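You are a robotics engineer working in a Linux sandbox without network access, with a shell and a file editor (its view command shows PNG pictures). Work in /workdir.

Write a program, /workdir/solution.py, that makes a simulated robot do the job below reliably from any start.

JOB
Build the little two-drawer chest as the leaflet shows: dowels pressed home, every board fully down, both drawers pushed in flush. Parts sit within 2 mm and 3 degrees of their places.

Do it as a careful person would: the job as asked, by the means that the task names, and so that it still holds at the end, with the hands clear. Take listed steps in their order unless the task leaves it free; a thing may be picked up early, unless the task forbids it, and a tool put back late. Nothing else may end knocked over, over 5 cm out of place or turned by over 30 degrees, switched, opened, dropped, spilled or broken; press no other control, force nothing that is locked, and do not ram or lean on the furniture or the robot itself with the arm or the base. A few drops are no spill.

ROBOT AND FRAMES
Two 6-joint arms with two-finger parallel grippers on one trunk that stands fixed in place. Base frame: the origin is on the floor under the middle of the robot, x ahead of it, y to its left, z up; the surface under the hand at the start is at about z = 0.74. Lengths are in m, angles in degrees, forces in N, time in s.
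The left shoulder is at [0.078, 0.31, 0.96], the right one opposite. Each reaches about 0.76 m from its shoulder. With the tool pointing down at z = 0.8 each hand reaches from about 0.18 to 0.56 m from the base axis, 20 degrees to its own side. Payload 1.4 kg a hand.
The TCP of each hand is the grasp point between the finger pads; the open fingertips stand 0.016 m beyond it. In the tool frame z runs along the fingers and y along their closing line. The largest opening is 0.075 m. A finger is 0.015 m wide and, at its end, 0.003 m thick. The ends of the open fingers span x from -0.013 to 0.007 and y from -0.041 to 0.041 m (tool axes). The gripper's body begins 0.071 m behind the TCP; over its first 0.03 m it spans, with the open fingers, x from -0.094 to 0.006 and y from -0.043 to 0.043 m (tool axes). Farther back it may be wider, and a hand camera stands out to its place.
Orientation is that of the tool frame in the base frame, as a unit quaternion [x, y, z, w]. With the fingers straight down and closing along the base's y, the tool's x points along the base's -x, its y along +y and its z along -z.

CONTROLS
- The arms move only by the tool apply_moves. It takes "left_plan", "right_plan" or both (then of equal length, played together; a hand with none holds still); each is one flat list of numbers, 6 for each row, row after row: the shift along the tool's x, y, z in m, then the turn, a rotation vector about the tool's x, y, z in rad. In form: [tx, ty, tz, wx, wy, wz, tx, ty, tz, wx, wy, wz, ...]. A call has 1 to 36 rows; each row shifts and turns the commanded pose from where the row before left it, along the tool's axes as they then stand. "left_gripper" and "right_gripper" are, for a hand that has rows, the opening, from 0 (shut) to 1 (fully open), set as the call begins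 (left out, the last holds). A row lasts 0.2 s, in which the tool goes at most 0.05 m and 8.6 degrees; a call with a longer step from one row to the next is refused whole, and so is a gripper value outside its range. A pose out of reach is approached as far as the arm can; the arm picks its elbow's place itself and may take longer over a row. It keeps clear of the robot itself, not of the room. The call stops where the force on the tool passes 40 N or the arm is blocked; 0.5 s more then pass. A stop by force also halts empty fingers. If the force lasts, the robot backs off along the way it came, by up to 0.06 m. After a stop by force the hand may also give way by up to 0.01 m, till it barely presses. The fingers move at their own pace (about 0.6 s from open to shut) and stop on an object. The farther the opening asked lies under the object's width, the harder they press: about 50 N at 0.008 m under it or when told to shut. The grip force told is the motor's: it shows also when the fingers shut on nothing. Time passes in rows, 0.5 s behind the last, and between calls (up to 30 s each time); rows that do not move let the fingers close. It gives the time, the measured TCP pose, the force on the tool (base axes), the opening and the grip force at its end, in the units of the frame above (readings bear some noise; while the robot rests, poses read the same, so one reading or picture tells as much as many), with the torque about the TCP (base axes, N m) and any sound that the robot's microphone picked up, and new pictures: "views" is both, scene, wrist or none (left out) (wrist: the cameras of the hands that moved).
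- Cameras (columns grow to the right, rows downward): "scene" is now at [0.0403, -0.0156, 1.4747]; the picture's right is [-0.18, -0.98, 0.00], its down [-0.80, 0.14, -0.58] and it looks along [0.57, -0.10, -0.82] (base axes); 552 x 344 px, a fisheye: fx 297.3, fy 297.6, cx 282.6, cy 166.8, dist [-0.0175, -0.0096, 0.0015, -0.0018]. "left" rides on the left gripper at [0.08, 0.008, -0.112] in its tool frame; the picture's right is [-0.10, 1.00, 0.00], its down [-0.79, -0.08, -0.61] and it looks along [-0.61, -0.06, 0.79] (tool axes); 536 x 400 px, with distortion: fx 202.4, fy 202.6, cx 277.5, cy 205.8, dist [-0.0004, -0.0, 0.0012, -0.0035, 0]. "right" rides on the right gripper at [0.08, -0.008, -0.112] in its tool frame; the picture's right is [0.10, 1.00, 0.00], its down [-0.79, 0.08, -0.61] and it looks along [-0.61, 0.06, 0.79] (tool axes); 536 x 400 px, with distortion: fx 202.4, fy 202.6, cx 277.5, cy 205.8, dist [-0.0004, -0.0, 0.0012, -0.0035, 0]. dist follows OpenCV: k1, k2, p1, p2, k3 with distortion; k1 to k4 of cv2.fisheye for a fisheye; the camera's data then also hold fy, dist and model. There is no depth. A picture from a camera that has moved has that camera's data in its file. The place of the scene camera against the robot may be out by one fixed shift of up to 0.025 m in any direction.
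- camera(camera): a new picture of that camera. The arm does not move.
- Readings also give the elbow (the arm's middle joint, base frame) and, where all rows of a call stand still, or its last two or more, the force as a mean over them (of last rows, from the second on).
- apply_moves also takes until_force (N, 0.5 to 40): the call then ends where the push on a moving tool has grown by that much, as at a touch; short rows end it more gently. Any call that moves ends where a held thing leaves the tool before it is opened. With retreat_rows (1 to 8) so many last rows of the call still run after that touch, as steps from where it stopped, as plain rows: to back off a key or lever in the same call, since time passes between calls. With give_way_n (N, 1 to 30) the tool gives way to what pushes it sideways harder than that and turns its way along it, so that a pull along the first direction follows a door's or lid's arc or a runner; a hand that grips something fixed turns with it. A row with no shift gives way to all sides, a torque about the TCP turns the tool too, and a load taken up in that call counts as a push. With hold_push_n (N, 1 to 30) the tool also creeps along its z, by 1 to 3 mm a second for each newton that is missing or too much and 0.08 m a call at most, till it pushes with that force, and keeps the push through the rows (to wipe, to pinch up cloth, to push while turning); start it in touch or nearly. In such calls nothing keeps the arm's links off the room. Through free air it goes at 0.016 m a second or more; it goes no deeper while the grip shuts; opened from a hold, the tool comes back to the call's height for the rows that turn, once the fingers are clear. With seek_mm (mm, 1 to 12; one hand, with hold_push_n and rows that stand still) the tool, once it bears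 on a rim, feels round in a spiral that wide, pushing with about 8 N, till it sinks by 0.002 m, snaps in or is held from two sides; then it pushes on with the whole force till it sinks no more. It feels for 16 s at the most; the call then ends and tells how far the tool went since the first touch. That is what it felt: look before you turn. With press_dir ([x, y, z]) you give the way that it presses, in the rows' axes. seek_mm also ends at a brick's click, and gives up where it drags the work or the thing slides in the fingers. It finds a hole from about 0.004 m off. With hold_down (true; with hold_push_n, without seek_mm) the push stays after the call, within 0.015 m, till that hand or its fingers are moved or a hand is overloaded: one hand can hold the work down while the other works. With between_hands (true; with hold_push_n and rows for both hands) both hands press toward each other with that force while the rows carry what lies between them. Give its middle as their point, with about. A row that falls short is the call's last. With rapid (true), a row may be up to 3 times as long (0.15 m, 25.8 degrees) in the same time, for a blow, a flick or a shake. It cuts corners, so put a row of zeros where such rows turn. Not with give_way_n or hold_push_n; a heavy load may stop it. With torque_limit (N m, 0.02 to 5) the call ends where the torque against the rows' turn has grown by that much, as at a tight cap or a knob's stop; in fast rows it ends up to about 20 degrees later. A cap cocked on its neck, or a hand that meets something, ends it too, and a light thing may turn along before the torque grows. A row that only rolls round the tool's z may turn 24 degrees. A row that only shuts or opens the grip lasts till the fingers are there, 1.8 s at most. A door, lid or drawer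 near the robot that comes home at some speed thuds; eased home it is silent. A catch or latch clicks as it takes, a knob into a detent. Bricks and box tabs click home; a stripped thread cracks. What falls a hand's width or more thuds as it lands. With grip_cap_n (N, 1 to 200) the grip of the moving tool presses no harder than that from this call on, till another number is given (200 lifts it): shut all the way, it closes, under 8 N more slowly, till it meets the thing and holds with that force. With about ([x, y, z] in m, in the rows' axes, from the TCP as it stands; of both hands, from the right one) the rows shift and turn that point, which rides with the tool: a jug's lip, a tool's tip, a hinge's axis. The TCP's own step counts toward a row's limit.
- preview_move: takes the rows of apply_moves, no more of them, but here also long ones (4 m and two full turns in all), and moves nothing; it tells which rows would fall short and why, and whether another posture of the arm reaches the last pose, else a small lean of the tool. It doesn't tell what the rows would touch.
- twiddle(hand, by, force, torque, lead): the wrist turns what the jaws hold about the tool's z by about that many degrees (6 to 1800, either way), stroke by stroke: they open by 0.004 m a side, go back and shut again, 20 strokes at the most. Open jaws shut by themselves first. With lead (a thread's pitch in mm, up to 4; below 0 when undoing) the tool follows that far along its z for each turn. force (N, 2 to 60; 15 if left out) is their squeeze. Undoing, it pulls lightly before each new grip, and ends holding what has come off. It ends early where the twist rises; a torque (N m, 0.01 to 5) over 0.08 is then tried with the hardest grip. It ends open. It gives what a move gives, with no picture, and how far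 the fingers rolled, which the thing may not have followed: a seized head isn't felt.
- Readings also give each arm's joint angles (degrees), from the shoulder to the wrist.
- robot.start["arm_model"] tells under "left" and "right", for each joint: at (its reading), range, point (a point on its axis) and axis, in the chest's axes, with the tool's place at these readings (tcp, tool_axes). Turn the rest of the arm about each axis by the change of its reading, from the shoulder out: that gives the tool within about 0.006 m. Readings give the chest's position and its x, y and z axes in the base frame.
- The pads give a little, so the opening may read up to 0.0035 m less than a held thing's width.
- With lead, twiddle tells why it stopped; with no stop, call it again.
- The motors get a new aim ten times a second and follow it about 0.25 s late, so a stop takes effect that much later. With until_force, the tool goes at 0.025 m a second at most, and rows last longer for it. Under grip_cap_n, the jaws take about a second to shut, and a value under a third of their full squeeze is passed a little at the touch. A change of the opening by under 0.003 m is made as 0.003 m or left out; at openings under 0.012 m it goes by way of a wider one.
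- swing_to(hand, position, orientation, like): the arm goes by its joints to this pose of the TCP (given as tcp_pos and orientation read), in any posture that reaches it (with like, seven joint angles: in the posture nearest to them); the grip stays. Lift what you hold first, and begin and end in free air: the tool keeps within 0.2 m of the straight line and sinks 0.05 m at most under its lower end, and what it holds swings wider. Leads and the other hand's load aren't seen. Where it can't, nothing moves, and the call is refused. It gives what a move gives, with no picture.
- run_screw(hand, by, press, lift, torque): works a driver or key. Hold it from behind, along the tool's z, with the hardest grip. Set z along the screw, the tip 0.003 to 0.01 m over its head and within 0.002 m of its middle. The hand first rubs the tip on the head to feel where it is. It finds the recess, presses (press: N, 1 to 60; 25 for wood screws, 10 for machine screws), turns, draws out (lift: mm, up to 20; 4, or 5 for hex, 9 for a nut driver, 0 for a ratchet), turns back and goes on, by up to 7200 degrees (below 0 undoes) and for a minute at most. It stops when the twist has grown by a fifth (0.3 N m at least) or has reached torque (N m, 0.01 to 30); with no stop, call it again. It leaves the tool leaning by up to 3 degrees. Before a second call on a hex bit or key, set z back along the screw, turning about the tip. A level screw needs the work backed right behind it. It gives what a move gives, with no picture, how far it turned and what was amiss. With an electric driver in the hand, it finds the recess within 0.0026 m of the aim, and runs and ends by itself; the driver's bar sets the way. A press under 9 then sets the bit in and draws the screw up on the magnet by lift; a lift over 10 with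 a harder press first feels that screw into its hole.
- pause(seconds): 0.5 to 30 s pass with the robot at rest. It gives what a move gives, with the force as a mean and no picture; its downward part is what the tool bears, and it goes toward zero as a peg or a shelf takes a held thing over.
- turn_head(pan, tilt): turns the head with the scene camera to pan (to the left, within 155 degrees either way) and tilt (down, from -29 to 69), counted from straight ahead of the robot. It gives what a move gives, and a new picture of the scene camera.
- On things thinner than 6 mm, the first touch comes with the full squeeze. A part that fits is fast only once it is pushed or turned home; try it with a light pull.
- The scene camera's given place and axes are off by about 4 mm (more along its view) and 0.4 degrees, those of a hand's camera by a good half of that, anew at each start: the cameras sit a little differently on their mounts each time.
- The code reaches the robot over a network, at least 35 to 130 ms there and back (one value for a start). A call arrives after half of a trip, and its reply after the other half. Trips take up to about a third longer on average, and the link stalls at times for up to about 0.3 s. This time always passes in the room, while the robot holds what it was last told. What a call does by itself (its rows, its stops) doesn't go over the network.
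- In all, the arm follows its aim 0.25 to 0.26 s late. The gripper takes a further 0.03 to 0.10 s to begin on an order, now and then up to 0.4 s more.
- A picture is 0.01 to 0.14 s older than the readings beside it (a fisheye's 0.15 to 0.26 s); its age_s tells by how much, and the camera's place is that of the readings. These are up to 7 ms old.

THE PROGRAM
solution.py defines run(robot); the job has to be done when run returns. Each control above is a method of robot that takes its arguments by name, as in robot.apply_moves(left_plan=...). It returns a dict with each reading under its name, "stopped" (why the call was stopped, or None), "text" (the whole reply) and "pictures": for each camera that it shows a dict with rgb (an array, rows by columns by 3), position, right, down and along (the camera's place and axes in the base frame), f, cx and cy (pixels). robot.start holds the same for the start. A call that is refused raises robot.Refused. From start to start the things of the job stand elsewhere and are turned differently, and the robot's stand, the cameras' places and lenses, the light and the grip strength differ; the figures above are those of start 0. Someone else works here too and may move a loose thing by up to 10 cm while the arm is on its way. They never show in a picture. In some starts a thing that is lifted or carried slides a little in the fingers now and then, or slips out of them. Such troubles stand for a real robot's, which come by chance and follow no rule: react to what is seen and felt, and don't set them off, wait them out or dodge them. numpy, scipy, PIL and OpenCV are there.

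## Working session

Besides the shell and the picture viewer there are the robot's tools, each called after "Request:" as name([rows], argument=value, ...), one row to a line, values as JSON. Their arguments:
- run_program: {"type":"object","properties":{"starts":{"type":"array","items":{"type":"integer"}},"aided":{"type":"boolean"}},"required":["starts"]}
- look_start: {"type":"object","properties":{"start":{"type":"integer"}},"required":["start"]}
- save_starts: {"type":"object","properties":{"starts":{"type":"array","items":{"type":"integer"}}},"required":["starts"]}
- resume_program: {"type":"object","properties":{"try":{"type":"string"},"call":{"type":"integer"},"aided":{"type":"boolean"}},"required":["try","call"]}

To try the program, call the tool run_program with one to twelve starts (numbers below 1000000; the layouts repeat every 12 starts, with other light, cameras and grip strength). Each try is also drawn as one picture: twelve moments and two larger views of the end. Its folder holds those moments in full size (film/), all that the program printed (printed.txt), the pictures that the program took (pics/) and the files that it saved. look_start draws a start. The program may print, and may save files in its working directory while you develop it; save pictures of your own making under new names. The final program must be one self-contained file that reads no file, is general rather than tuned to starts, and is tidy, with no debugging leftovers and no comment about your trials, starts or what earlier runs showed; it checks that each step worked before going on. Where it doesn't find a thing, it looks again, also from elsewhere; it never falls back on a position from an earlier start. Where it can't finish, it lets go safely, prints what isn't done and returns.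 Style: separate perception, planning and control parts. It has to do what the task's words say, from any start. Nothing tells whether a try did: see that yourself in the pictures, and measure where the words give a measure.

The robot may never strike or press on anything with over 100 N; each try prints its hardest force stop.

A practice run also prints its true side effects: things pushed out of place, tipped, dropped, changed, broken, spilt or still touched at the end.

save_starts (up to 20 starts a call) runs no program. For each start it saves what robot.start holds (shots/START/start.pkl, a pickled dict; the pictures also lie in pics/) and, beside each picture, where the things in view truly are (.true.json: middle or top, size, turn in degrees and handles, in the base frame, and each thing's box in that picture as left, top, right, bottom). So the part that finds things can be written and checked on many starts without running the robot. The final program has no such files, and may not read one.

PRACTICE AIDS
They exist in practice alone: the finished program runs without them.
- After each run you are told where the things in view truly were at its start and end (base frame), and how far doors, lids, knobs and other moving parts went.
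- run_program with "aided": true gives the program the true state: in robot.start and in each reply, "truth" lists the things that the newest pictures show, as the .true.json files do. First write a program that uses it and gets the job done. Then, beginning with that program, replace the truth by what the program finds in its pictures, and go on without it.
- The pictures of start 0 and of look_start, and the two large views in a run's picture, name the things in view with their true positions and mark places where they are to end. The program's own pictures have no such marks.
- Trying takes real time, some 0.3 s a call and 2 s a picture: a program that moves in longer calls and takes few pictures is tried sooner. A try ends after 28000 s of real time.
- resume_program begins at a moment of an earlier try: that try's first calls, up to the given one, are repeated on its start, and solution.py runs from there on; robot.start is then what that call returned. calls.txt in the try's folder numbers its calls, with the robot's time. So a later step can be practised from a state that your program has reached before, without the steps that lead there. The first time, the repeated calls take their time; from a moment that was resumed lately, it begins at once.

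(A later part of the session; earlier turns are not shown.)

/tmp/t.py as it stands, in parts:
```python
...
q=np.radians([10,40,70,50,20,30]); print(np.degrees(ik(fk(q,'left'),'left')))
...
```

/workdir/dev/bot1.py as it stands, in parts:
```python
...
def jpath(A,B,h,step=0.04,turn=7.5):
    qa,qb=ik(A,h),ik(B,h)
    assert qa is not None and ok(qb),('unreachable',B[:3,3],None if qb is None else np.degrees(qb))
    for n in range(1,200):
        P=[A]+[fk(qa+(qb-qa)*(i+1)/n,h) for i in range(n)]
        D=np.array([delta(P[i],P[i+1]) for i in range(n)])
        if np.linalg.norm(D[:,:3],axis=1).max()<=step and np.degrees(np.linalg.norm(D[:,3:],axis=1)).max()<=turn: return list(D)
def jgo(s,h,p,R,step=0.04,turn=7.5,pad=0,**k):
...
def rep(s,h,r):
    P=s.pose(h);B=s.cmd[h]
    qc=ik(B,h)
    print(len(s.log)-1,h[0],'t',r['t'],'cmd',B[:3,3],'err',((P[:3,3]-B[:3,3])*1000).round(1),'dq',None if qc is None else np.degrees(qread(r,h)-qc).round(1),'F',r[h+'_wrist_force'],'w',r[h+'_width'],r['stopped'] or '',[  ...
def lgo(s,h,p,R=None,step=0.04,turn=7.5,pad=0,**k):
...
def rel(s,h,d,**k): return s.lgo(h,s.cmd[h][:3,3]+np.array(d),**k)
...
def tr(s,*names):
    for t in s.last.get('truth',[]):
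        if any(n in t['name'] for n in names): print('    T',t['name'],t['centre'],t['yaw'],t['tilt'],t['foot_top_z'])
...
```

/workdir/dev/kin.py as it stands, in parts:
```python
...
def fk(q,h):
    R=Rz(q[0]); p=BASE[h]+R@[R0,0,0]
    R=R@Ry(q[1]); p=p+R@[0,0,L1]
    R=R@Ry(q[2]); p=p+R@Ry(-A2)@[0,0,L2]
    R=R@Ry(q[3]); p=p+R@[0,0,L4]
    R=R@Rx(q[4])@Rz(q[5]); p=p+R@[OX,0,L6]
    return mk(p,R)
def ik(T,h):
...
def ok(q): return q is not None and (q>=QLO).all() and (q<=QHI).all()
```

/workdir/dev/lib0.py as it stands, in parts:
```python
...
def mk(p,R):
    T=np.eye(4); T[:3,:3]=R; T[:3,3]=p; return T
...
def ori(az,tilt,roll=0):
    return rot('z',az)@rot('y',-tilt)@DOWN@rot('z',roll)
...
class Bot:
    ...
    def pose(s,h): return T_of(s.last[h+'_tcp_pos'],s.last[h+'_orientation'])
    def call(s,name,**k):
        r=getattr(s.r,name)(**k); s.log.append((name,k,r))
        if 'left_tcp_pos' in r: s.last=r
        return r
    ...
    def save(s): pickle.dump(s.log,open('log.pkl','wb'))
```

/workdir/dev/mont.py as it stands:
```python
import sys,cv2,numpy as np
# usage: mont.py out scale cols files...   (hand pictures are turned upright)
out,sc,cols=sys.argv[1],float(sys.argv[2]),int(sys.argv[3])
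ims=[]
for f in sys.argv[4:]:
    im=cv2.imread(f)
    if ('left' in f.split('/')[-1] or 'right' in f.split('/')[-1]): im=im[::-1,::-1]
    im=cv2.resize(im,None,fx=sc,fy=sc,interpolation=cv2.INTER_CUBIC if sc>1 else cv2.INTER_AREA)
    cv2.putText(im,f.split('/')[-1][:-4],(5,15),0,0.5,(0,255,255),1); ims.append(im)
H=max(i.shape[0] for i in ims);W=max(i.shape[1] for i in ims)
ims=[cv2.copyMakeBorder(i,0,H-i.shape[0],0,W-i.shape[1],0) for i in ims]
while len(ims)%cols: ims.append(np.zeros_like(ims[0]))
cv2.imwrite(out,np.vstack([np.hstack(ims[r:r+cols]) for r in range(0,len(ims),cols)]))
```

```bash
cd /workdir/dev; cat >> bot1.py <<'EOF'
def look_pose(h,cam_pos,target,up=(0,0,1),u=0.0,v=0.0):
    # tool pose that puts the camera at cam_pos with target at the normalised picture place (u, v)
    sg=1 if h=='left' else -1
    Rc=np.array([[-0.10*sg,1,0],[-0.79,-0.08*sg,-0.61],[-0.61,-0.06*sg,0.79]]).T
    U,S,V=np.linalg.svd(Rc); Rc=U@V
    a=np.array(target,float)-cam_pos; a/=np.linalg.norm(a)
    d=np.array(up,float)-a*(a@np.array(up,float)); d/=np.linalg.norm(d)
    Rw=np.array([np.cross(d,a),d,a]).T
    ray=np.array([u,v,1.]); ray/=np.linalg.norm(ray)
    Rw=Rw@Rot.align_vectors([[0,0,1]],[ray])[0].as_matrix()
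    R=Rw@Rc.T
    return np.array(cam_pos)-R@[0.08,0.008*sg,-0.112],R
EOF
cat > e4.py <<'EOF'
def run(robot):
    b=Bot(robot)
    try:
        b.jgo('right',[0.45,-0.06,0.91],ori(0,10),right_gripper=0.2)
        b.jgo('left',[0.45,0.25,0.99],ori(-40,45))
        b.jgo('left',[0.45,0.08,0.99],ori(-80,60),views='wrist')
        b.jgo('left',[0.45,0.04,0.99],ori(-85,60),views='wrist')
        b.jgo('right',[0.45,-0.06,0.91],ori(0,10,-70),right_gripper=0.2)
        b.call('camera',camera='left')
        b.jgo('right',[0.45,-0.06,0.91],ori(0,10,80),right_gripper=0.2)
        b.call('camera',camera='left')
        b.jgo('left',[0.45,0.3,0.99],ori(-20,45))
        h='right'
        b.jgo(h,[0.49,-0.163,0.88],ori(0,10),right_gripper=0.5,views='wrist')
        b.jgo(h,[0.48,-0.163,0.80],ori(0,10),views='wrist')
        b.rel(h,[0,0,-0.028],step=0.01,views='wrist')
        b.rel(h,[0,0,0],pad=4,right_gripper=0,views='wrist')
        for i in range(10):
            b.rel(h,[-0.008,0,0],step=0.004,pad=2); b.tr('plinth','work')
            if b.last['stopped']: break
        b.rel(h,[0,0,0],views='both')
    finally: b.save()
EOF
cat lib0.py kin.py bot1.py e4.py > ../solution.py
```

```text
(no output)
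```

Request:
run_program(starts=[0], aided=true)

```text
start 0: the program ran to its end; ended at 38 s after 24 calls; force stops 1, the hardest at 40 N; side effects: none; picture: runs/007_start0/film.png
truly, at the start (base frame, m): chest plinth middle [0.62, 0.015, 0.757], turned -90.0 degrees; chest side middle [0.535, 0.294, 0.791], turned -90.0 degrees; chest partition middle [0.528, 0.2, 0.791], turned -90.0 degrees; chest side middle [0.535, 0.247, 0.791], turned -90.0 degrees; hardboard back middle [0.535, 0.337, 0.786], turned 0.0 degrees; chest top middle [0.435, 0.015, 0.794], turned -90.0 degrees; trinket drawer middle [0.451, -0.265, 0.785], turned -90.0 degrees; trinket drawer middle [0.623, -0.265, 0.785], turned -90.0 degrees; fluted dowel middle [0.51, -0.143, 0.753], turned 88.0 degrees; fluted dowel middle [0.46, -0.189, 0.753], turned 73.0 degrees; fluted dowel middle [0.709, -0.187, 0.753], turned 15.0 degrees; fluted dowel middle [0.67, -0.186, 0.753], turned -4.0 degrees; fluted dowel middle [0.737, -0.126, 0.744], turned 5.0 degrees; fluted dowel middle [0.534, -0.136, 0.753], turned 57.0 degrees; blue work board middle [0.535, 0.015, 0.757], turned -90.0 degrees; purple t-shirt middle [0.579, 0.557, 0.773], its own corners (two of the hem, then the upper outer ends) [[0.601, 0.501, 0.741], [0.554, 0.551, 0.741], [0.59, 0.663, 0.744], [0.615, 0.585, 0.741]], the middle of its top edge [0.609, 0.57, 0.802], 18% lying open
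truly, at the end (base frame, m): chest plinth middle [0.62, 0.015, 0.757], turned -90.0 degrees; chest side middle [0.535, 0.294, 0.791], turned -90.0 degrees; chest partition middle [0.528, 0.2, 0.791], turned -90.0 degrees; chest side middle [0.535, 0.247, 0.791], turned -90.0 degrees; hardboard back middle [0.535, 0.337, 0.786], turned 0.0 degrees; chest top middle [0.435, 0.015, 0.794], turned -90.0 degrees; trinket drawer middle [0.451, -0.265, 0.785], turned -90.0 degrees; trinket drawer middle [0.623, -0.265, 0.785], turned -90.0 degrees; fluted dowel middle [0.46, -0.187, 0.753], turned 73.0 degrees; fluted dowel middle [0.711, -0.186, 0.753], turned 15.0 degrees; fluted dowel middle [0.673, -0.186, 0.753], turned -4.0 degrees; fluted dowel middle [0.535, -0.134, 0.753], turned 57.0 degrees; blue work board middle [0.535, 0.015, 0.757], turned -90.0 degrees; purple t-shirt middle [0.579, 0.557, 0.773], its own corners (two of the hem, then the upper outer ends) [[0.601, 0.501, 0.741], [0.554, 0.551, 0.741], [0.59, 0.663, 0.744], [0.615, 0.585, 0.741]], the middle of its top edge [0.609, 0.57, 0.802], 18% lying open; folded teal t-shirt middle [0.568, -0.478, 0.75], turned -91.0 degrees; folded teal t-shirt middle [0.56, -0.483, 0.771], turned -89.0 degrees
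[ 1.3 -5.2  7.1 -5.7  2.2  8.4] F [5.7, -0.4, 7.1] w 0.0141  [('left_mean force', [0.49, -0.16, 0.0]), ('right_mean force', [5.63, -0.72, 7.08]), ('stops so far', '1, the hardest at 40 N')]
    T chest plinth [0.62, 0.015, 0.757] -90.0 0 [0.749, 0.766]
    T blue work board [0.535, 0.015, 0.757] -90.0 0 [0.74, 0.774]
19 r t 31.2 cmd [ 0.432 -0.163  0.772] err [-9.1  7.5  9.4] dq [ 1.5 -5.1  6.8 -5.   2.1  8.9] F [4.2, -0.3, 5.5] w 0.0141  [('left_mean force', [0.3, -0.3, -0.26]), ('right_mean force', [5.32, -0.53, 4.57]), ('stops so far', '1, the hardest at 40 N')]
    T chest plinth [0.62, 0.015, 0.757] -90.0 0 [0.749, 0.766]
    T blue work board [0.535, 0.015, 0.757] -90.0 0 [0.74, 0.774]
20 r t 32.8 cmd [ 0.424 -0.163  0.772] err [-21.9   6.4   7.4] dq [ 1.7 -4.9  6.7 -2.2  1.4  9.2] F [0.4, 0.0, 1.4] w 0.0141  [('left_mean force', [0.24, 0.17, 0.31]), ('right_mean force', [2.1, -0.56, 1.94]), ('stops so far', '1, the hardest at 40 N')]
    T chest plinth [0.62, 0.015, 0.757] -90.0 0 [0.749, 0.766]
    T blue work board [0.535, 0.015, 0.757] -90.0 0 [0.74, 0.774]
21 r t 34.4 cmd [ 0.416 -0.163  0.772] err [-26.4   6.3   4.8] dq [ 2.  -4.3  6.4 -1.2  1.3  9.4] F [3.5, 1.3, -1.5] w 0.0141  [('left_mean force', [0.32, -0.06, -0.07]), ('right_mean force', [3.56, 0.74, -1.57]), ('stops so far', '1, the hardest at 40 N')]
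    T chest plinth [0.62, 0.015, 0.757] -90.0 0 [0.749, 0.766]
    T blue work board [0.535, 0.015, 0.757] -90.0 0 [0.74, 0.774]
22 r t 35.9 cmd [ 0.408 -0.163  0.772] err [-27.    6.7   4.5] dq [ 2.1 -4.3  6.2 -1.   1.3  9.5] F [2.4, 1.5, -1.1] w 0.0141  [('left_mean force', [0.5, -0.16, -0.23]), ('right_mean force', [3.2, 0.77, -1.27]), ('stops so far', '1, the hardest at 40 N')]
    T chest plinth [0.62, 0.015, 0.757] -90.0 0 [0.749, 0.766]
    T blue work board [0.535, 0.015, 0.757] -90.0 0 [0.74, 0.774]
23 r t 37.5 cmd [ 0.4   -0.163  0.772] err [-26.5   8.2   5.2] dq [ 2.4 -4.1  5.8 -0.7  1.2  9.8] F [3.0, 1.4, -1.6] w 0.0141  [('left_mean force', [-0.09, 0.05, 0.18]), ('right_mean force', [2.86, 0.84, -1.56]), ('stops so far', '1, the hardest at 40 N')]
    T chest plinth [0.62, 0.015, 0.757] -90.0 0 [0.749, 0.766]
    T blue work board [0.535, 0.015, 0.757] -90.0 0 [0.74, 0.774]
24 r t 38.2 cmd [ 0.4   -0.163  0.772] err [-26.6   8.2   5.3] dq [ 2.4 -4.1  5.8 -0.7  1.2  9.8] F [3.7, 1.4, -0.9] w 0.0141  [('left_mean force', [0.27, -0.04, -0.13]), ('right_mean force', [3.26, 0.82, -1.77]), ('stops so far', '1, the hardest at 40 N')]
```

```bash
cd /workdir; R=$(ls -d runs/* | tail -1); head -16 $R/printed.txt | cut -c1-200 | sed 's/\[(.left_mean force., [^)]*), //'; ls $R/pics/*.png | xargs -n1 basename | tr '\n' ' '
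```

```text
1 r t 1.8 cmd [ 0.45 -0.06  0.91] err [-2.8 -0.6  1.9] dq [-0.1 -0.6  0.6  0.1 -0.8 -0.9] F [-4.8, -3.1, -1.1] w 0.0152  
2 l t 4.1 cmd [0.45 0.25 0.99] err [-4.6  3.3 -3.7] dq [ 0.3  0.2 -0.1  1.6 -0.9 -0.4] F [2.6, 0.1, 0.8] w 0.0749  
3 l t 6.0 cmd [0.45 0.08 0.99] err [-1.6  2.9 -3.1] dq [ 0.1 -0.4  0.7  0.1 -1.4 -1. ] F [-2.7, 0.0, -1.7] w 0.0749  
4 l t 6.8 cmd [0.45 0.04 0.99] err [2.6 1.6 0.2] dq [ 0.3 -0.3  0.7 -1.3 -0.6 -0.6] F [-3.5, 0.3, -0.7] w 0.0749  
5 r t 8.7 cmd [ 0.45 -0.06  0.91] err [-6.2 -3.6 -0.7] dq [-2.5  0.1 -0.6  0.4 -0.9 25.1] F [-2.8, -1.7, -1.5] w 0.0152  [('right hand out of reach, approached as far as the arm can', 'row 7 (row 7: t
7 r t 13.2 cmd [ 0.45 -0.06  0.91] err [-14.7   3.3  -3.5] dq [ 1.7 -3.1  5.6 -1.9  0.3  9.2] F [3.9, 1.5, 0.0] w 0.0152  [('right hand out of reach, approached as far as the arm can', 'row 19 (row 19
9 l t 15.8 cmd [0.45 0.3  0.99] err [-0.9 -2.5 -1.7] dq [-0.1  0.4 -0.3  0.8  0.7  0.9] F [3.0, -0.2, 0.9] w 0.0749  
10 r t 18.7 cmd [ 0.49  -0.163  0.88 ] err [-27.6  -0.4  -3.5] dq [ 0.2 -7.  12.7 -5.5  0.3  9.9] F [-4.5, -1.4, 0.5] w 0.0372  
11 r t 19.8 cmd [ 0.48  -0.163  0.8  ] err [-29.6   0.   -0.9] dq [ 0.3 -5.3  9.9 -3.5  0.   9. ] F [-0.8, -0.6, 1.3] w 0.0372  
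12 r t 21.0 cmd [ 0.48  -0.163  0.772] err [-27.4   4.4   3.9] dq [ 0.7 -5.5  9.5 -3.6 -0.3  9. ] F [-3.1, -2.3, 15.6] w 0.0369  
13 r t 21.9 cmd [ 0.48  -0.163  0.772] err [-25.4   0.    7.6] dq [ 0.6 -6.   9.3 -3.1  0.8  8.3] F [3.5, 1.0, 6.3] w 0.0141 stopped in row 1 (right hand): the force on the tool passed its limit at 40
14 r t 23.5 cmd [ 0.472 -0.163  0.772] err [-18.6   0.9   8.2] dq [ 0.6 -6.   8.9 -4.5  1.2  8.1] F [5.1, 0.4, 6.3] w 0.0141  ('right_mean force', [4.47, -0.41,
    T chest plinth [0.62, 0.015, 0.757] -90.0 0 [0.749, 0.766]
    T blue work board [0.535, 0.015, 0.757] -90.0 0 [0.74, 0.774]
15 r t 25.0 cmd [ 0.464 -0.163  0.772] err [-12.7   1.    8.8] dq [ 0.7 -5.8  8.3 -5.3  1.8  7.8] F [5.9, -0.5, 6.0] w 0.0141  ('right_mean force', [5.55, -0.
    T chest plinth [0.62, 0.015, 0.757] -90.0 0 [0.749, 0.766]
000_left.png 000_right.png 000_scene.png 003_left.png 005_left.png 007_left.png 010_left.png 012_right.png 014_right.png 015_right.png 016_right.png 030_right.png 030_scene.png 
```

```bash
cd /workdir; R=runs/007_start0; sed -n '5,6p;11p' $R/printed.txt | cut -c100-700;  P=$R/pics; python3 dev/mont.py tmp/a.png 1.5 2 $P/005_left.png $P/007_left.png $P/010_left.png $P/015_right.png
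```

```text
-1.7, -1.5] w 0.0152  [('right hand out of reach, approached as far as the arm can', 'row 7 (row 7: the arm would meet the other arm; short by 0.001 m and 6.0 degrees)')]
9, 1.5, 0.0] w 0.0152  [('right hand out of reach, approached as far as the arm can', 'row 19 (row 19: joint 6 at its end (1 is at the shoulder); short by 0.001 m and 4.0 degrees)')]
 [3.5, 1.0, 6.3] w 0.0141 stopped in row 1 (right hand): the force on the tool passed its limit at 40 N (the readings are from after the stop); the commanded pose is now the measured one [('left_mean force', [2.51, -0.08, 0.23]), ('right_mean force', [-1.33, -3.13, 17.12]), ('stops so far', '1, the hardest at 40 N'), ('stopped in row 1 (right hand)', 'the force on the tool passed its limit at 40 N (the readings are from after the stop); the commanded pose is now the measured one')]
```

View /workdir/tmp/a.png

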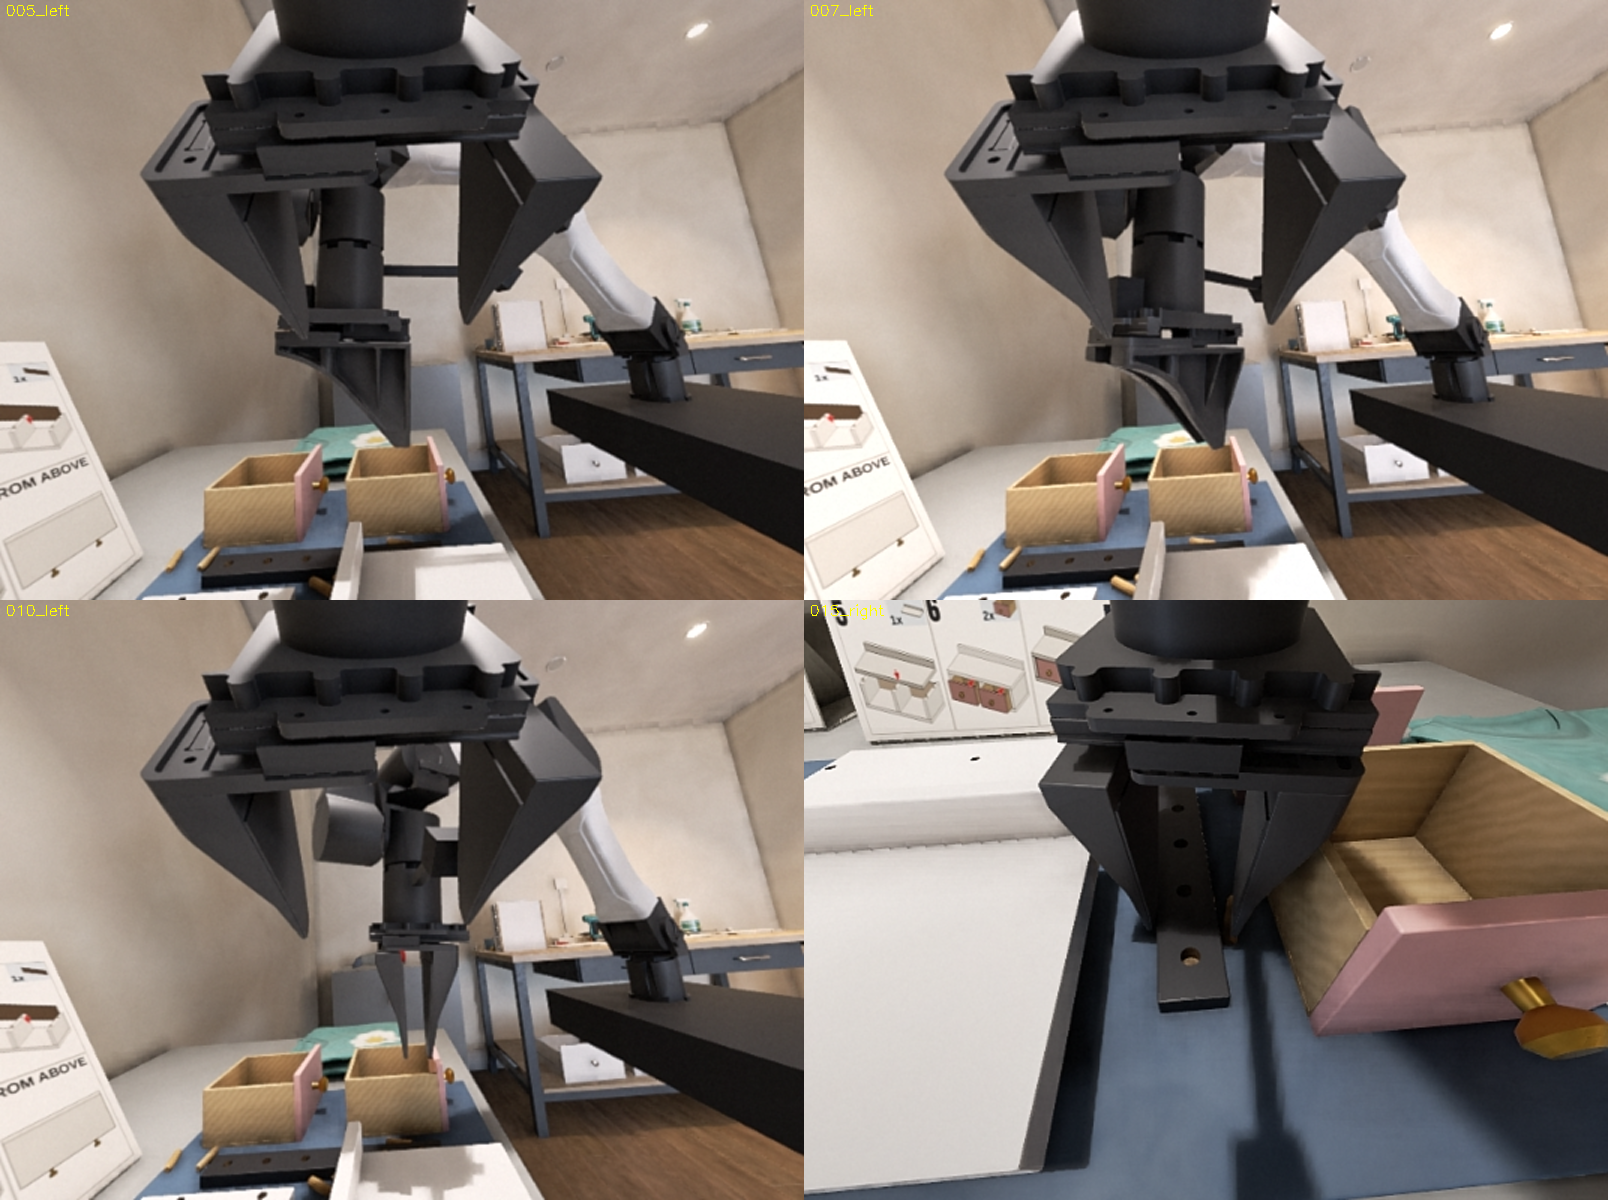

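```bash
cd /workdir/dev; cat > e5.py <<'EOF'
def run(robot):
    b=Bot(robot)
    try:
        h='right'
        b.jgo(h,[0.425,-0.160,0.88],ori(0,0),right_gripper=0.5)
        b.jgo(h,[0.425,-0.160,0.79],ori(0,0),views='wrist')
        b.rel(h,[0,0,-0.018],step=0.01,views='wrist')
        b.rel(h,[0,0,0],pad=4,right_gripper=0,views='wrist')
        for i in range(12):
            b.rel(h,[-0.008,0,0],step=0.004,pad=2); b.tr('work')
            if b.last['stopped']: break
        b.rel(h,[0,0,0],views='both'); b.tr('plinth','top','drawer')
    finally: b.save()
EOF
python3 - <<'EOF'
s=open('bot1.py').read()
s=s.replace("and 'allow a turn' not in k]","and 'allow a turn' not in k and 'mean force' not in k and 'stopped in' not in k]")
open('bot1.py','w').write(s)
EOF
cat lib0.py kin.py bot1.py e5.py > ../solution.py
```

```text
(no output)
```

Request:
run_program(starts=[0], aided=true)

```text
start 0: the program ran to its end; ended at 25 s after 17 calls; force stops 0; side effects: dc board is still touched; picture: runs/008_start0/film.png
truly, at the start (base frame, m): chest plinth middle [0.62, 0.015, 0.757], turned -90.0 degrees; chest side middle [0.535, 0.294, 0.791], turned -90.0 degrees; chest partition middle [0.528, 0.2, 0.791], turned -90.0 degrees; chest side middle [0.535, 0.247, 0.791], turned -90.0 degrees; hardboard back middle [0.535, 0.337, 0.786], turned 0.0 degrees; chest top middle [0.435, 0.015, 0.794], turned -90.0 degrees; trinket drawer middle [0.451, -0.265, 0.785], turned -90.0 degrees; trinket drawer middle [0.623, -0.265, 0.785], turned -90.0 degrees; fluted dowel middle [0.51, -0.143, 0.753], turned 88.0 degrees; fluted dowel middle [0.46, -0.189, 0.753], turned 73.0 degrees; fluted dowel middle [0.709, -0.187, 0.753], turned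 15.0 degrees; fluted dowel middle [0.67, -0.186, 0.753], turned -4.0 degrees; fluted dowel middle [0.737, -0.126, 0.744], turned 5.0 degrees; fluted dowel middle [0.534, -0.136, 0.753], turned 57.0 degrees; blue work board middle [0.535, 0.015, 0.757], turned -90.0 degrees; purple t-shirt middle [0.579, 0.557, 0.773], its own corners (two of the hem, then the upper outer ends) [[0.601, 0.501, 0.741], [0.554, 0.551, 0.741], [0.59, 0.663, 0.744], [0.615, 0.585, 0.741]], the middle of its top edge [0.609, 0.57, 0.802], 18% lying open
truly, at the end (base frame, m): chest plinth middle [0.608, 0.014, 0.757], turned -91.0 degrees; chest side middle [0.53, 0.295, 0.791], turned -91.0 degrees; chest partition middle [0.521, 0.201, 0.791], turned -91.0 degrees; chest side middle [0.529, 0.248, 0.791], turned -91.0 degrees; hardboard back middle [0.531, 0.338, 0.786], turned -1.0 degrees; chest top middle [0.423, 0.018, 0.794], turned -91.0 degrees; trinket drawer middle [0.431, -0.262, 0.785], turned -91.0 degrees; trinket drawer middle [0.603, -0.266, 0.785], turned -91.0 degrees; fluted dowel middle [0.493, -0.139, 0.753], turned 86.0 degrees; fluted dowel middle [0.737, -0.126, 0.744], turned 5.0 degrees; fluted dowel middle [0.519, -0.132, 0.753], turned 56.0 degrees; blue work board middle [0.523, 0.016, 0.757], turned -91.0 degrees; folded teal t-shirt middle [0.568, -0.478, 0.75], turned -91.0 degrees; folded teal t-shirt middle [0.56, -0.483, 0.771], turned -89.0 degrees; purple t-shirt middle [0.579, 0.557, 0.773], its own corners (two of the hem, then the upper outer ends) [[0.601, 0.501, 0.741], [0.554, 0.551, 0.741], [0.59, 0.663, 0.744], [0.615, 0.585, 0.741]], the middle of its top edge [0.609, 0.57, 0.802], 18% lying open
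]
6 r t 8.4 cmd [ 0.409 -0.16   0.772] err [13.1  3.7  2.7] dq [-0.1 -0.3 -0.6 -2.1 -0.3 -1.9] F [6.3, 2.0, 7.3] w 0.03  
    T blue work board [0.535, 0.015, 0.757] -90.0 0 [0.74, 0.774]
7 r t 10.0 cmd [ 0.401 -0.16   0.772] err [19.9  4.4  3. ] dq [-0.2 -0.4 -0.7 -3.5  0.1 -2. ] F [7.6, 1.5, 7.4] w 0.03  
    T blue work board [0.535, 0.015, 0.757] -90.0 0 [0.74, 0.774]
8 r t 11.5 cmd [ 0.393 -0.16   0.772] err [26.8  5.2  2.7] dq [-0.2 -0.6 -0.5 -5.1  0.6 -2. ] F [7.9, 0.1, 10.5] w 0.03  
    T blue work board [0.535, 0.015, 0.757] -90.0 0 [0.74, 0.774]
9 r t 13.1 cmd [ 0.385 -0.16   0.772] err [33.4  5.4  2.7] dq [-0.3 -0.6 -0.6 -6.4  1.2 -2.1] F [9.0, -0.9, 9.8] w 0.03  
    T blue work board [0.535, 0.015, 0.757] -90.0 0 [0.74, 0.774]
10 r t 14.7 cmd [ 0.377 -0.16   0.772] err [39.   5.5  2.3] dq [-0.3 -0.6 -0.6 -7.7  1.9 -2.2] F [10.3, -1.7, 9.1] w 0.03  
    T blue work board [0.535, 0.015, 0.757] -90.0 0 [0.74, 0.774]
11 r t 16.2 cmd [ 0.369 -0.16   0.772] err [45.9  5.8  2.6] dq [-0.3 -0.6 -0.6 -9.1  2.6 -2.2] F [12.3, -1.1, 7.8] w 0.03  
    T blue work board [0.535, 0.015, 0.757] -90.0 0 [0.74, 0.774]
12 r t 17.8 cmd [ 0.361 -0.16   0.772] err [52.8  6.1  2.5] dq [ -0.5  -0.5  -0.7 -10.5   3.2  -2.5] F [13.0, -0.3, 8.3] w 0.03  
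    T blue work board [0.535, 0.015, 0.757] -90.0 0 [0.74, 0.774]
13 r t 19.3 cmd [ 0.353 -0.16   0.772] err [59.8  6.7  2.7] dq [ -0.5  -0.5  -0.8 -12.    4.   -2.6] F [15.1, -1.6, 7.6] w 0.03  
    T blue work board [0.535, 0.015, 0.757] -90.0 0 [0.74, 0.774]
14 r t 20.9 cmd [ 0.345 -0.16   0.772] err [66.8  7.4  3.1] dq [ -0.4  -0.7  -0.6 -13.6   4.9  -2.7] F [16.5, -2.0, 4.2] w 0.03  
    T blue work board [0.535, 0.015, 0.757] -90.0 0 [0.74, 0.774]
15 r t 22.4 cmd [ 0.337 -0.16   0.772] err [73.6  7.7  3.3] dq [ -0.6  -0.6  -0.6 -15.2   5.7  -3. ] F [17.8, -1.3, 2.7] w 0.03  
    T blue work board [0.535, 0.015, 0.757] -90.0 0 [0.74, 0.774]
16 r t 24.0 cmd [ 0.329 -0.16   0.772] err [65.6 10.9  3. ] dq [ -0.2  -0.7  -0.6 -13.6   5.   -1.2] F [16.2, -1.0, 3.9] w 0.03  
    T blue work board [0.523, 0.016, 0.757] -91.0 0 [0.74, 0.774]
17 r t 24.7 cmd [ 0.329 -0.16   0.772] err [65.6 10.9  3. ] dq [ -0.2  -0.7  -0.5 -13.6   5.   -1.2] F [16.8, -0.3, 4.1] w 0.03  
    T chest plinth [0.608, 0.014, 0.757] -91.0 0 [0.749, 0.766]
    T chest top [0.423, 0.018, 0.794] -91.0 0 [0.774, 0.815]
    T trinket drawer [0.431, -0.262, 0.785] -91.0 0 [0.749, 0.822]
    T trinket drawer [0.603, -0.266, 0.785] -91.0 0 [0.749, 0.822]
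```

```bash
cd /workdir; R=$(ls -d runs/* | tail -1); head -20 $R/printed.txt | cut -c1-200; python3 dev/mont.py tmp/a.png 1.3 2 $(ls $R/pics/*.png | tail -4)
```

```text
1 r t 1.4 cmd [ 0.425 -0.16   0.88 ] err [-3.3 -0.3  2.8] dq [ 0.  -0.7  0.7  0.2 -0.4 -0.6] F [-3.8, -2.3, -0.7] w 0.038  
2 r t 2.5 cmd [ 0.425 -0.16   0.79 ] err [-4.6  0.   4.3] dq [ 0.1 -0.5  0.2  1.2 -0.4 -0.2] F [-0.1, 0.4, 1.0] w 0.038  
3 r t 3.5 cmd [ 0.425 -0.16   0.772] err [-0.9  1.1  3.6] dq [ 0.  -0.3 -0.   0.5 -0.4 -0.2] F [-0.5, -0.2, 2.1] w 0.038  
4 r t 5.3 cmd [ 0.425 -0.16   0.772] err [0.1 1.8 2.4] dq [ 0.1 -0.2 -0.   0.1 -0.8 -1.5] F [-3.4, -2.4, 2.2] w 0.03  
5 r t 6.8 cmd [ 0.417 -0.16   0.772] err [6.3 2.9 2.6] dq [ 0.1 -0.2 -0.5 -0.8 -0.6 -1.7] F [5.8, 1.7, 6.6] w 0.03  
    T blue work board [0.535, 0.015, 0.757] -90.0 0 [0.74, 0.774]
6 r t 8.4 cmd [ 0.409 -0.16   0.772] err [13.1  3.7  2.7] dq [-0.1 -0.3 -0.6 -2.1 -0.3 -1.9] F [6.3, 2.0, 7.3] w 0.03  
    T blue work board [0.535, 0.015, 0.757] -90.0 0 [0.74, 0.774]
7 r t 10.0 cmd [ 0.401 -0.16   0.772] err [19.9  4.4  3. ] dq [-0.2 -0.4 -0.7 -3.5  0.1 -2. ] F [7.6, 1.5, 7.4] w 0.03  
    T blue work board [0.535, 0.015, 0.757] -90.0 0 [0.74, 0.774]
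8 r t 11.5 cmd [ 0.393 -0.16   0.772] err [26.8  5.2  2.7] dq [-0.2 -0.6 -0.5 -5.1  0.6 -2. ] F [7.9, 0.1, 10.5] w 0.03  
    T blue work board [0.535, 0.015, 0.757] -90.0 0 [0.74, 0.774]
9 r t 13.1 cmd [ 0.385 -0.16   0.772] err [33.4  5.4  2.7] dq [-0.3 -0.6 -0.6 -6.4  1.2 -2.1] F [9.0, -0.9, 9.8] w 0.03  
    T blue work board [0.535, 0.015, 0.757] -90.0 0 [0.74, 0.774]
10 r t 14.7 cmd [ 0.377 -0.16   0.772] err [39.   5.5  2.3] dq [-0.3 -0.6 -0.6 -7.7  1.9 -2.2] F [10.3, -1.7, 9.1] w 0.03  
    T blue work board [0.535, 0.015, 0.757] -90.0 0 [0.74, 0.774]
11 r t 16.2 cmd [ 0.369 -0.16   0.772] err [45.9  5.8  2.6] dq [-0.3 -0.6 -0.6 -9.1  2.6 -2.2] F [12.3, -1.1, 7.8] w 0.03  
    T blue work board [0.535, 0.015, 0.757] -90.0 0 [0.74, 0.774]
12 r t 17.8 cmd [ 0.361 -0.16   0.772] err [52.8  6.1  2.5] dq [ -0.5  -0.5  -0.7 -10.5   3.2  -2.5] F [13.0, -0.3, 8.3] w 0.03  
    T blue work board [0.535, 0.015, 0.757] -90.0 0 [0.74, 0.774]
```

View /workdir/tmp/a.png

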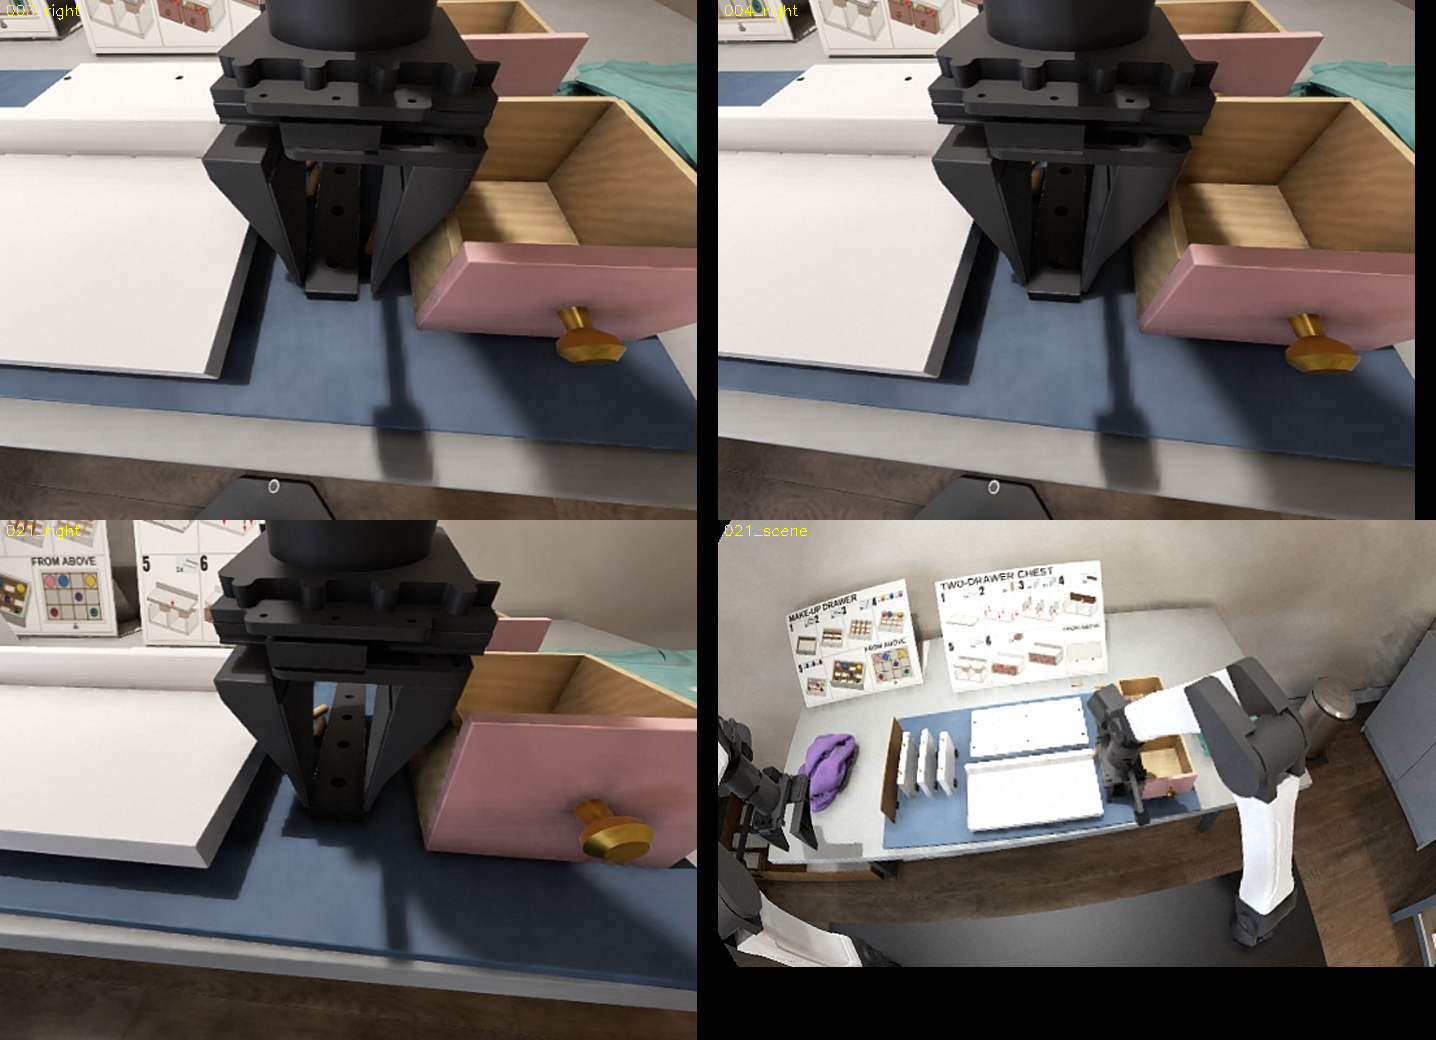

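```bash
cd /workdir/dev; cat > e6.py <<'EOF'
def run(robot):
    b=Bot(robot)
    tr={t['name']:t for t in robot.start['truth']}
    P=np.array(tr['chest plinth']['centre'])
    rng=np.random.default_rng(1)
    park={'left':[0.3,0.5,0.97],'right':[0.3,-0.5,0.97]}
    try:
        for h,o in (('right','left'),('left','right')):
            b.jgo(o,park[o],ori(0,15),**{o+'_gripper':0})
            n=0; sg=1 if h=='left' else -1
            while n<22:
                p=np.array([rng.uniform(0.42,0.72),P[1]+rng.uniform(-0.25,0.25),rng.uniform(0.86,0.98)])
                R=ori(rng.uniform(-90,90),rng.uniform(0,45),rng.uniform(-100,100))
                T=mk(p,R); q=ik(T,h)
                if not ok(q) or abs(q[5])>1.7: continue
                pts=(R@np.array([[0.08,0,-0.112],[-0.094,0.045,-0.07],[-0.094,-0.045,-0.07]]).T).T+p
                if pts[:,2].min()<0.88: continue
                c=pts[0]; al=R@[-0.61,0,0.79]; dn=R@[-0.79,0,-0.61]; rt=R@[0,1,0]
                H=P+np.array([[sx*0.04,sy*0.1275,0] for sx in(-1,1) for sy in(-1,0,1)])-c
                u,v=H@rt/(H@al),H@dn/(H@al)
                vis=(H@al>0)&(abs(u)<1.2)&(v>-0.95)&((v<-0.15)|((abs(u)>0.3)&(v<0.1))|((abs(u)>0.55)&(v<0.9)))
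                if vis.sum()<5: continue
                try: rows=jpath(b.cmd[h],T,h)
                except AssertionError: continue
                qa=ik(b.cmd[h],h); low=1
                for s in np.linspace(0,1,12):
                    M=fk(qa+(q-qa)*s,h); low=min(low,((M[:3,:3]@np.array([[0,0,0],[0.08,0,-0.112],[-0.094,0.045,-0.07],[-0.094,-0.045,-0.07]]).T).T+M[:3,3])[:,2].min())
                if low<0.855: continue
                r=b.jgo(h,p,R,pad=1,views='wrist',**{h+'_gripper':0}); n+=1
                if r['stopped'] or any('out of reach' in k for k in r): b.cmd[h]=b.pose(h)
        b.jgo('left',park['left'],ori(0,15),views='scene')
    finally: b.save()
EOF
cat lib0.py kin.py bot1.py e6.py > ../solution.py
```

```text
(no output)
```

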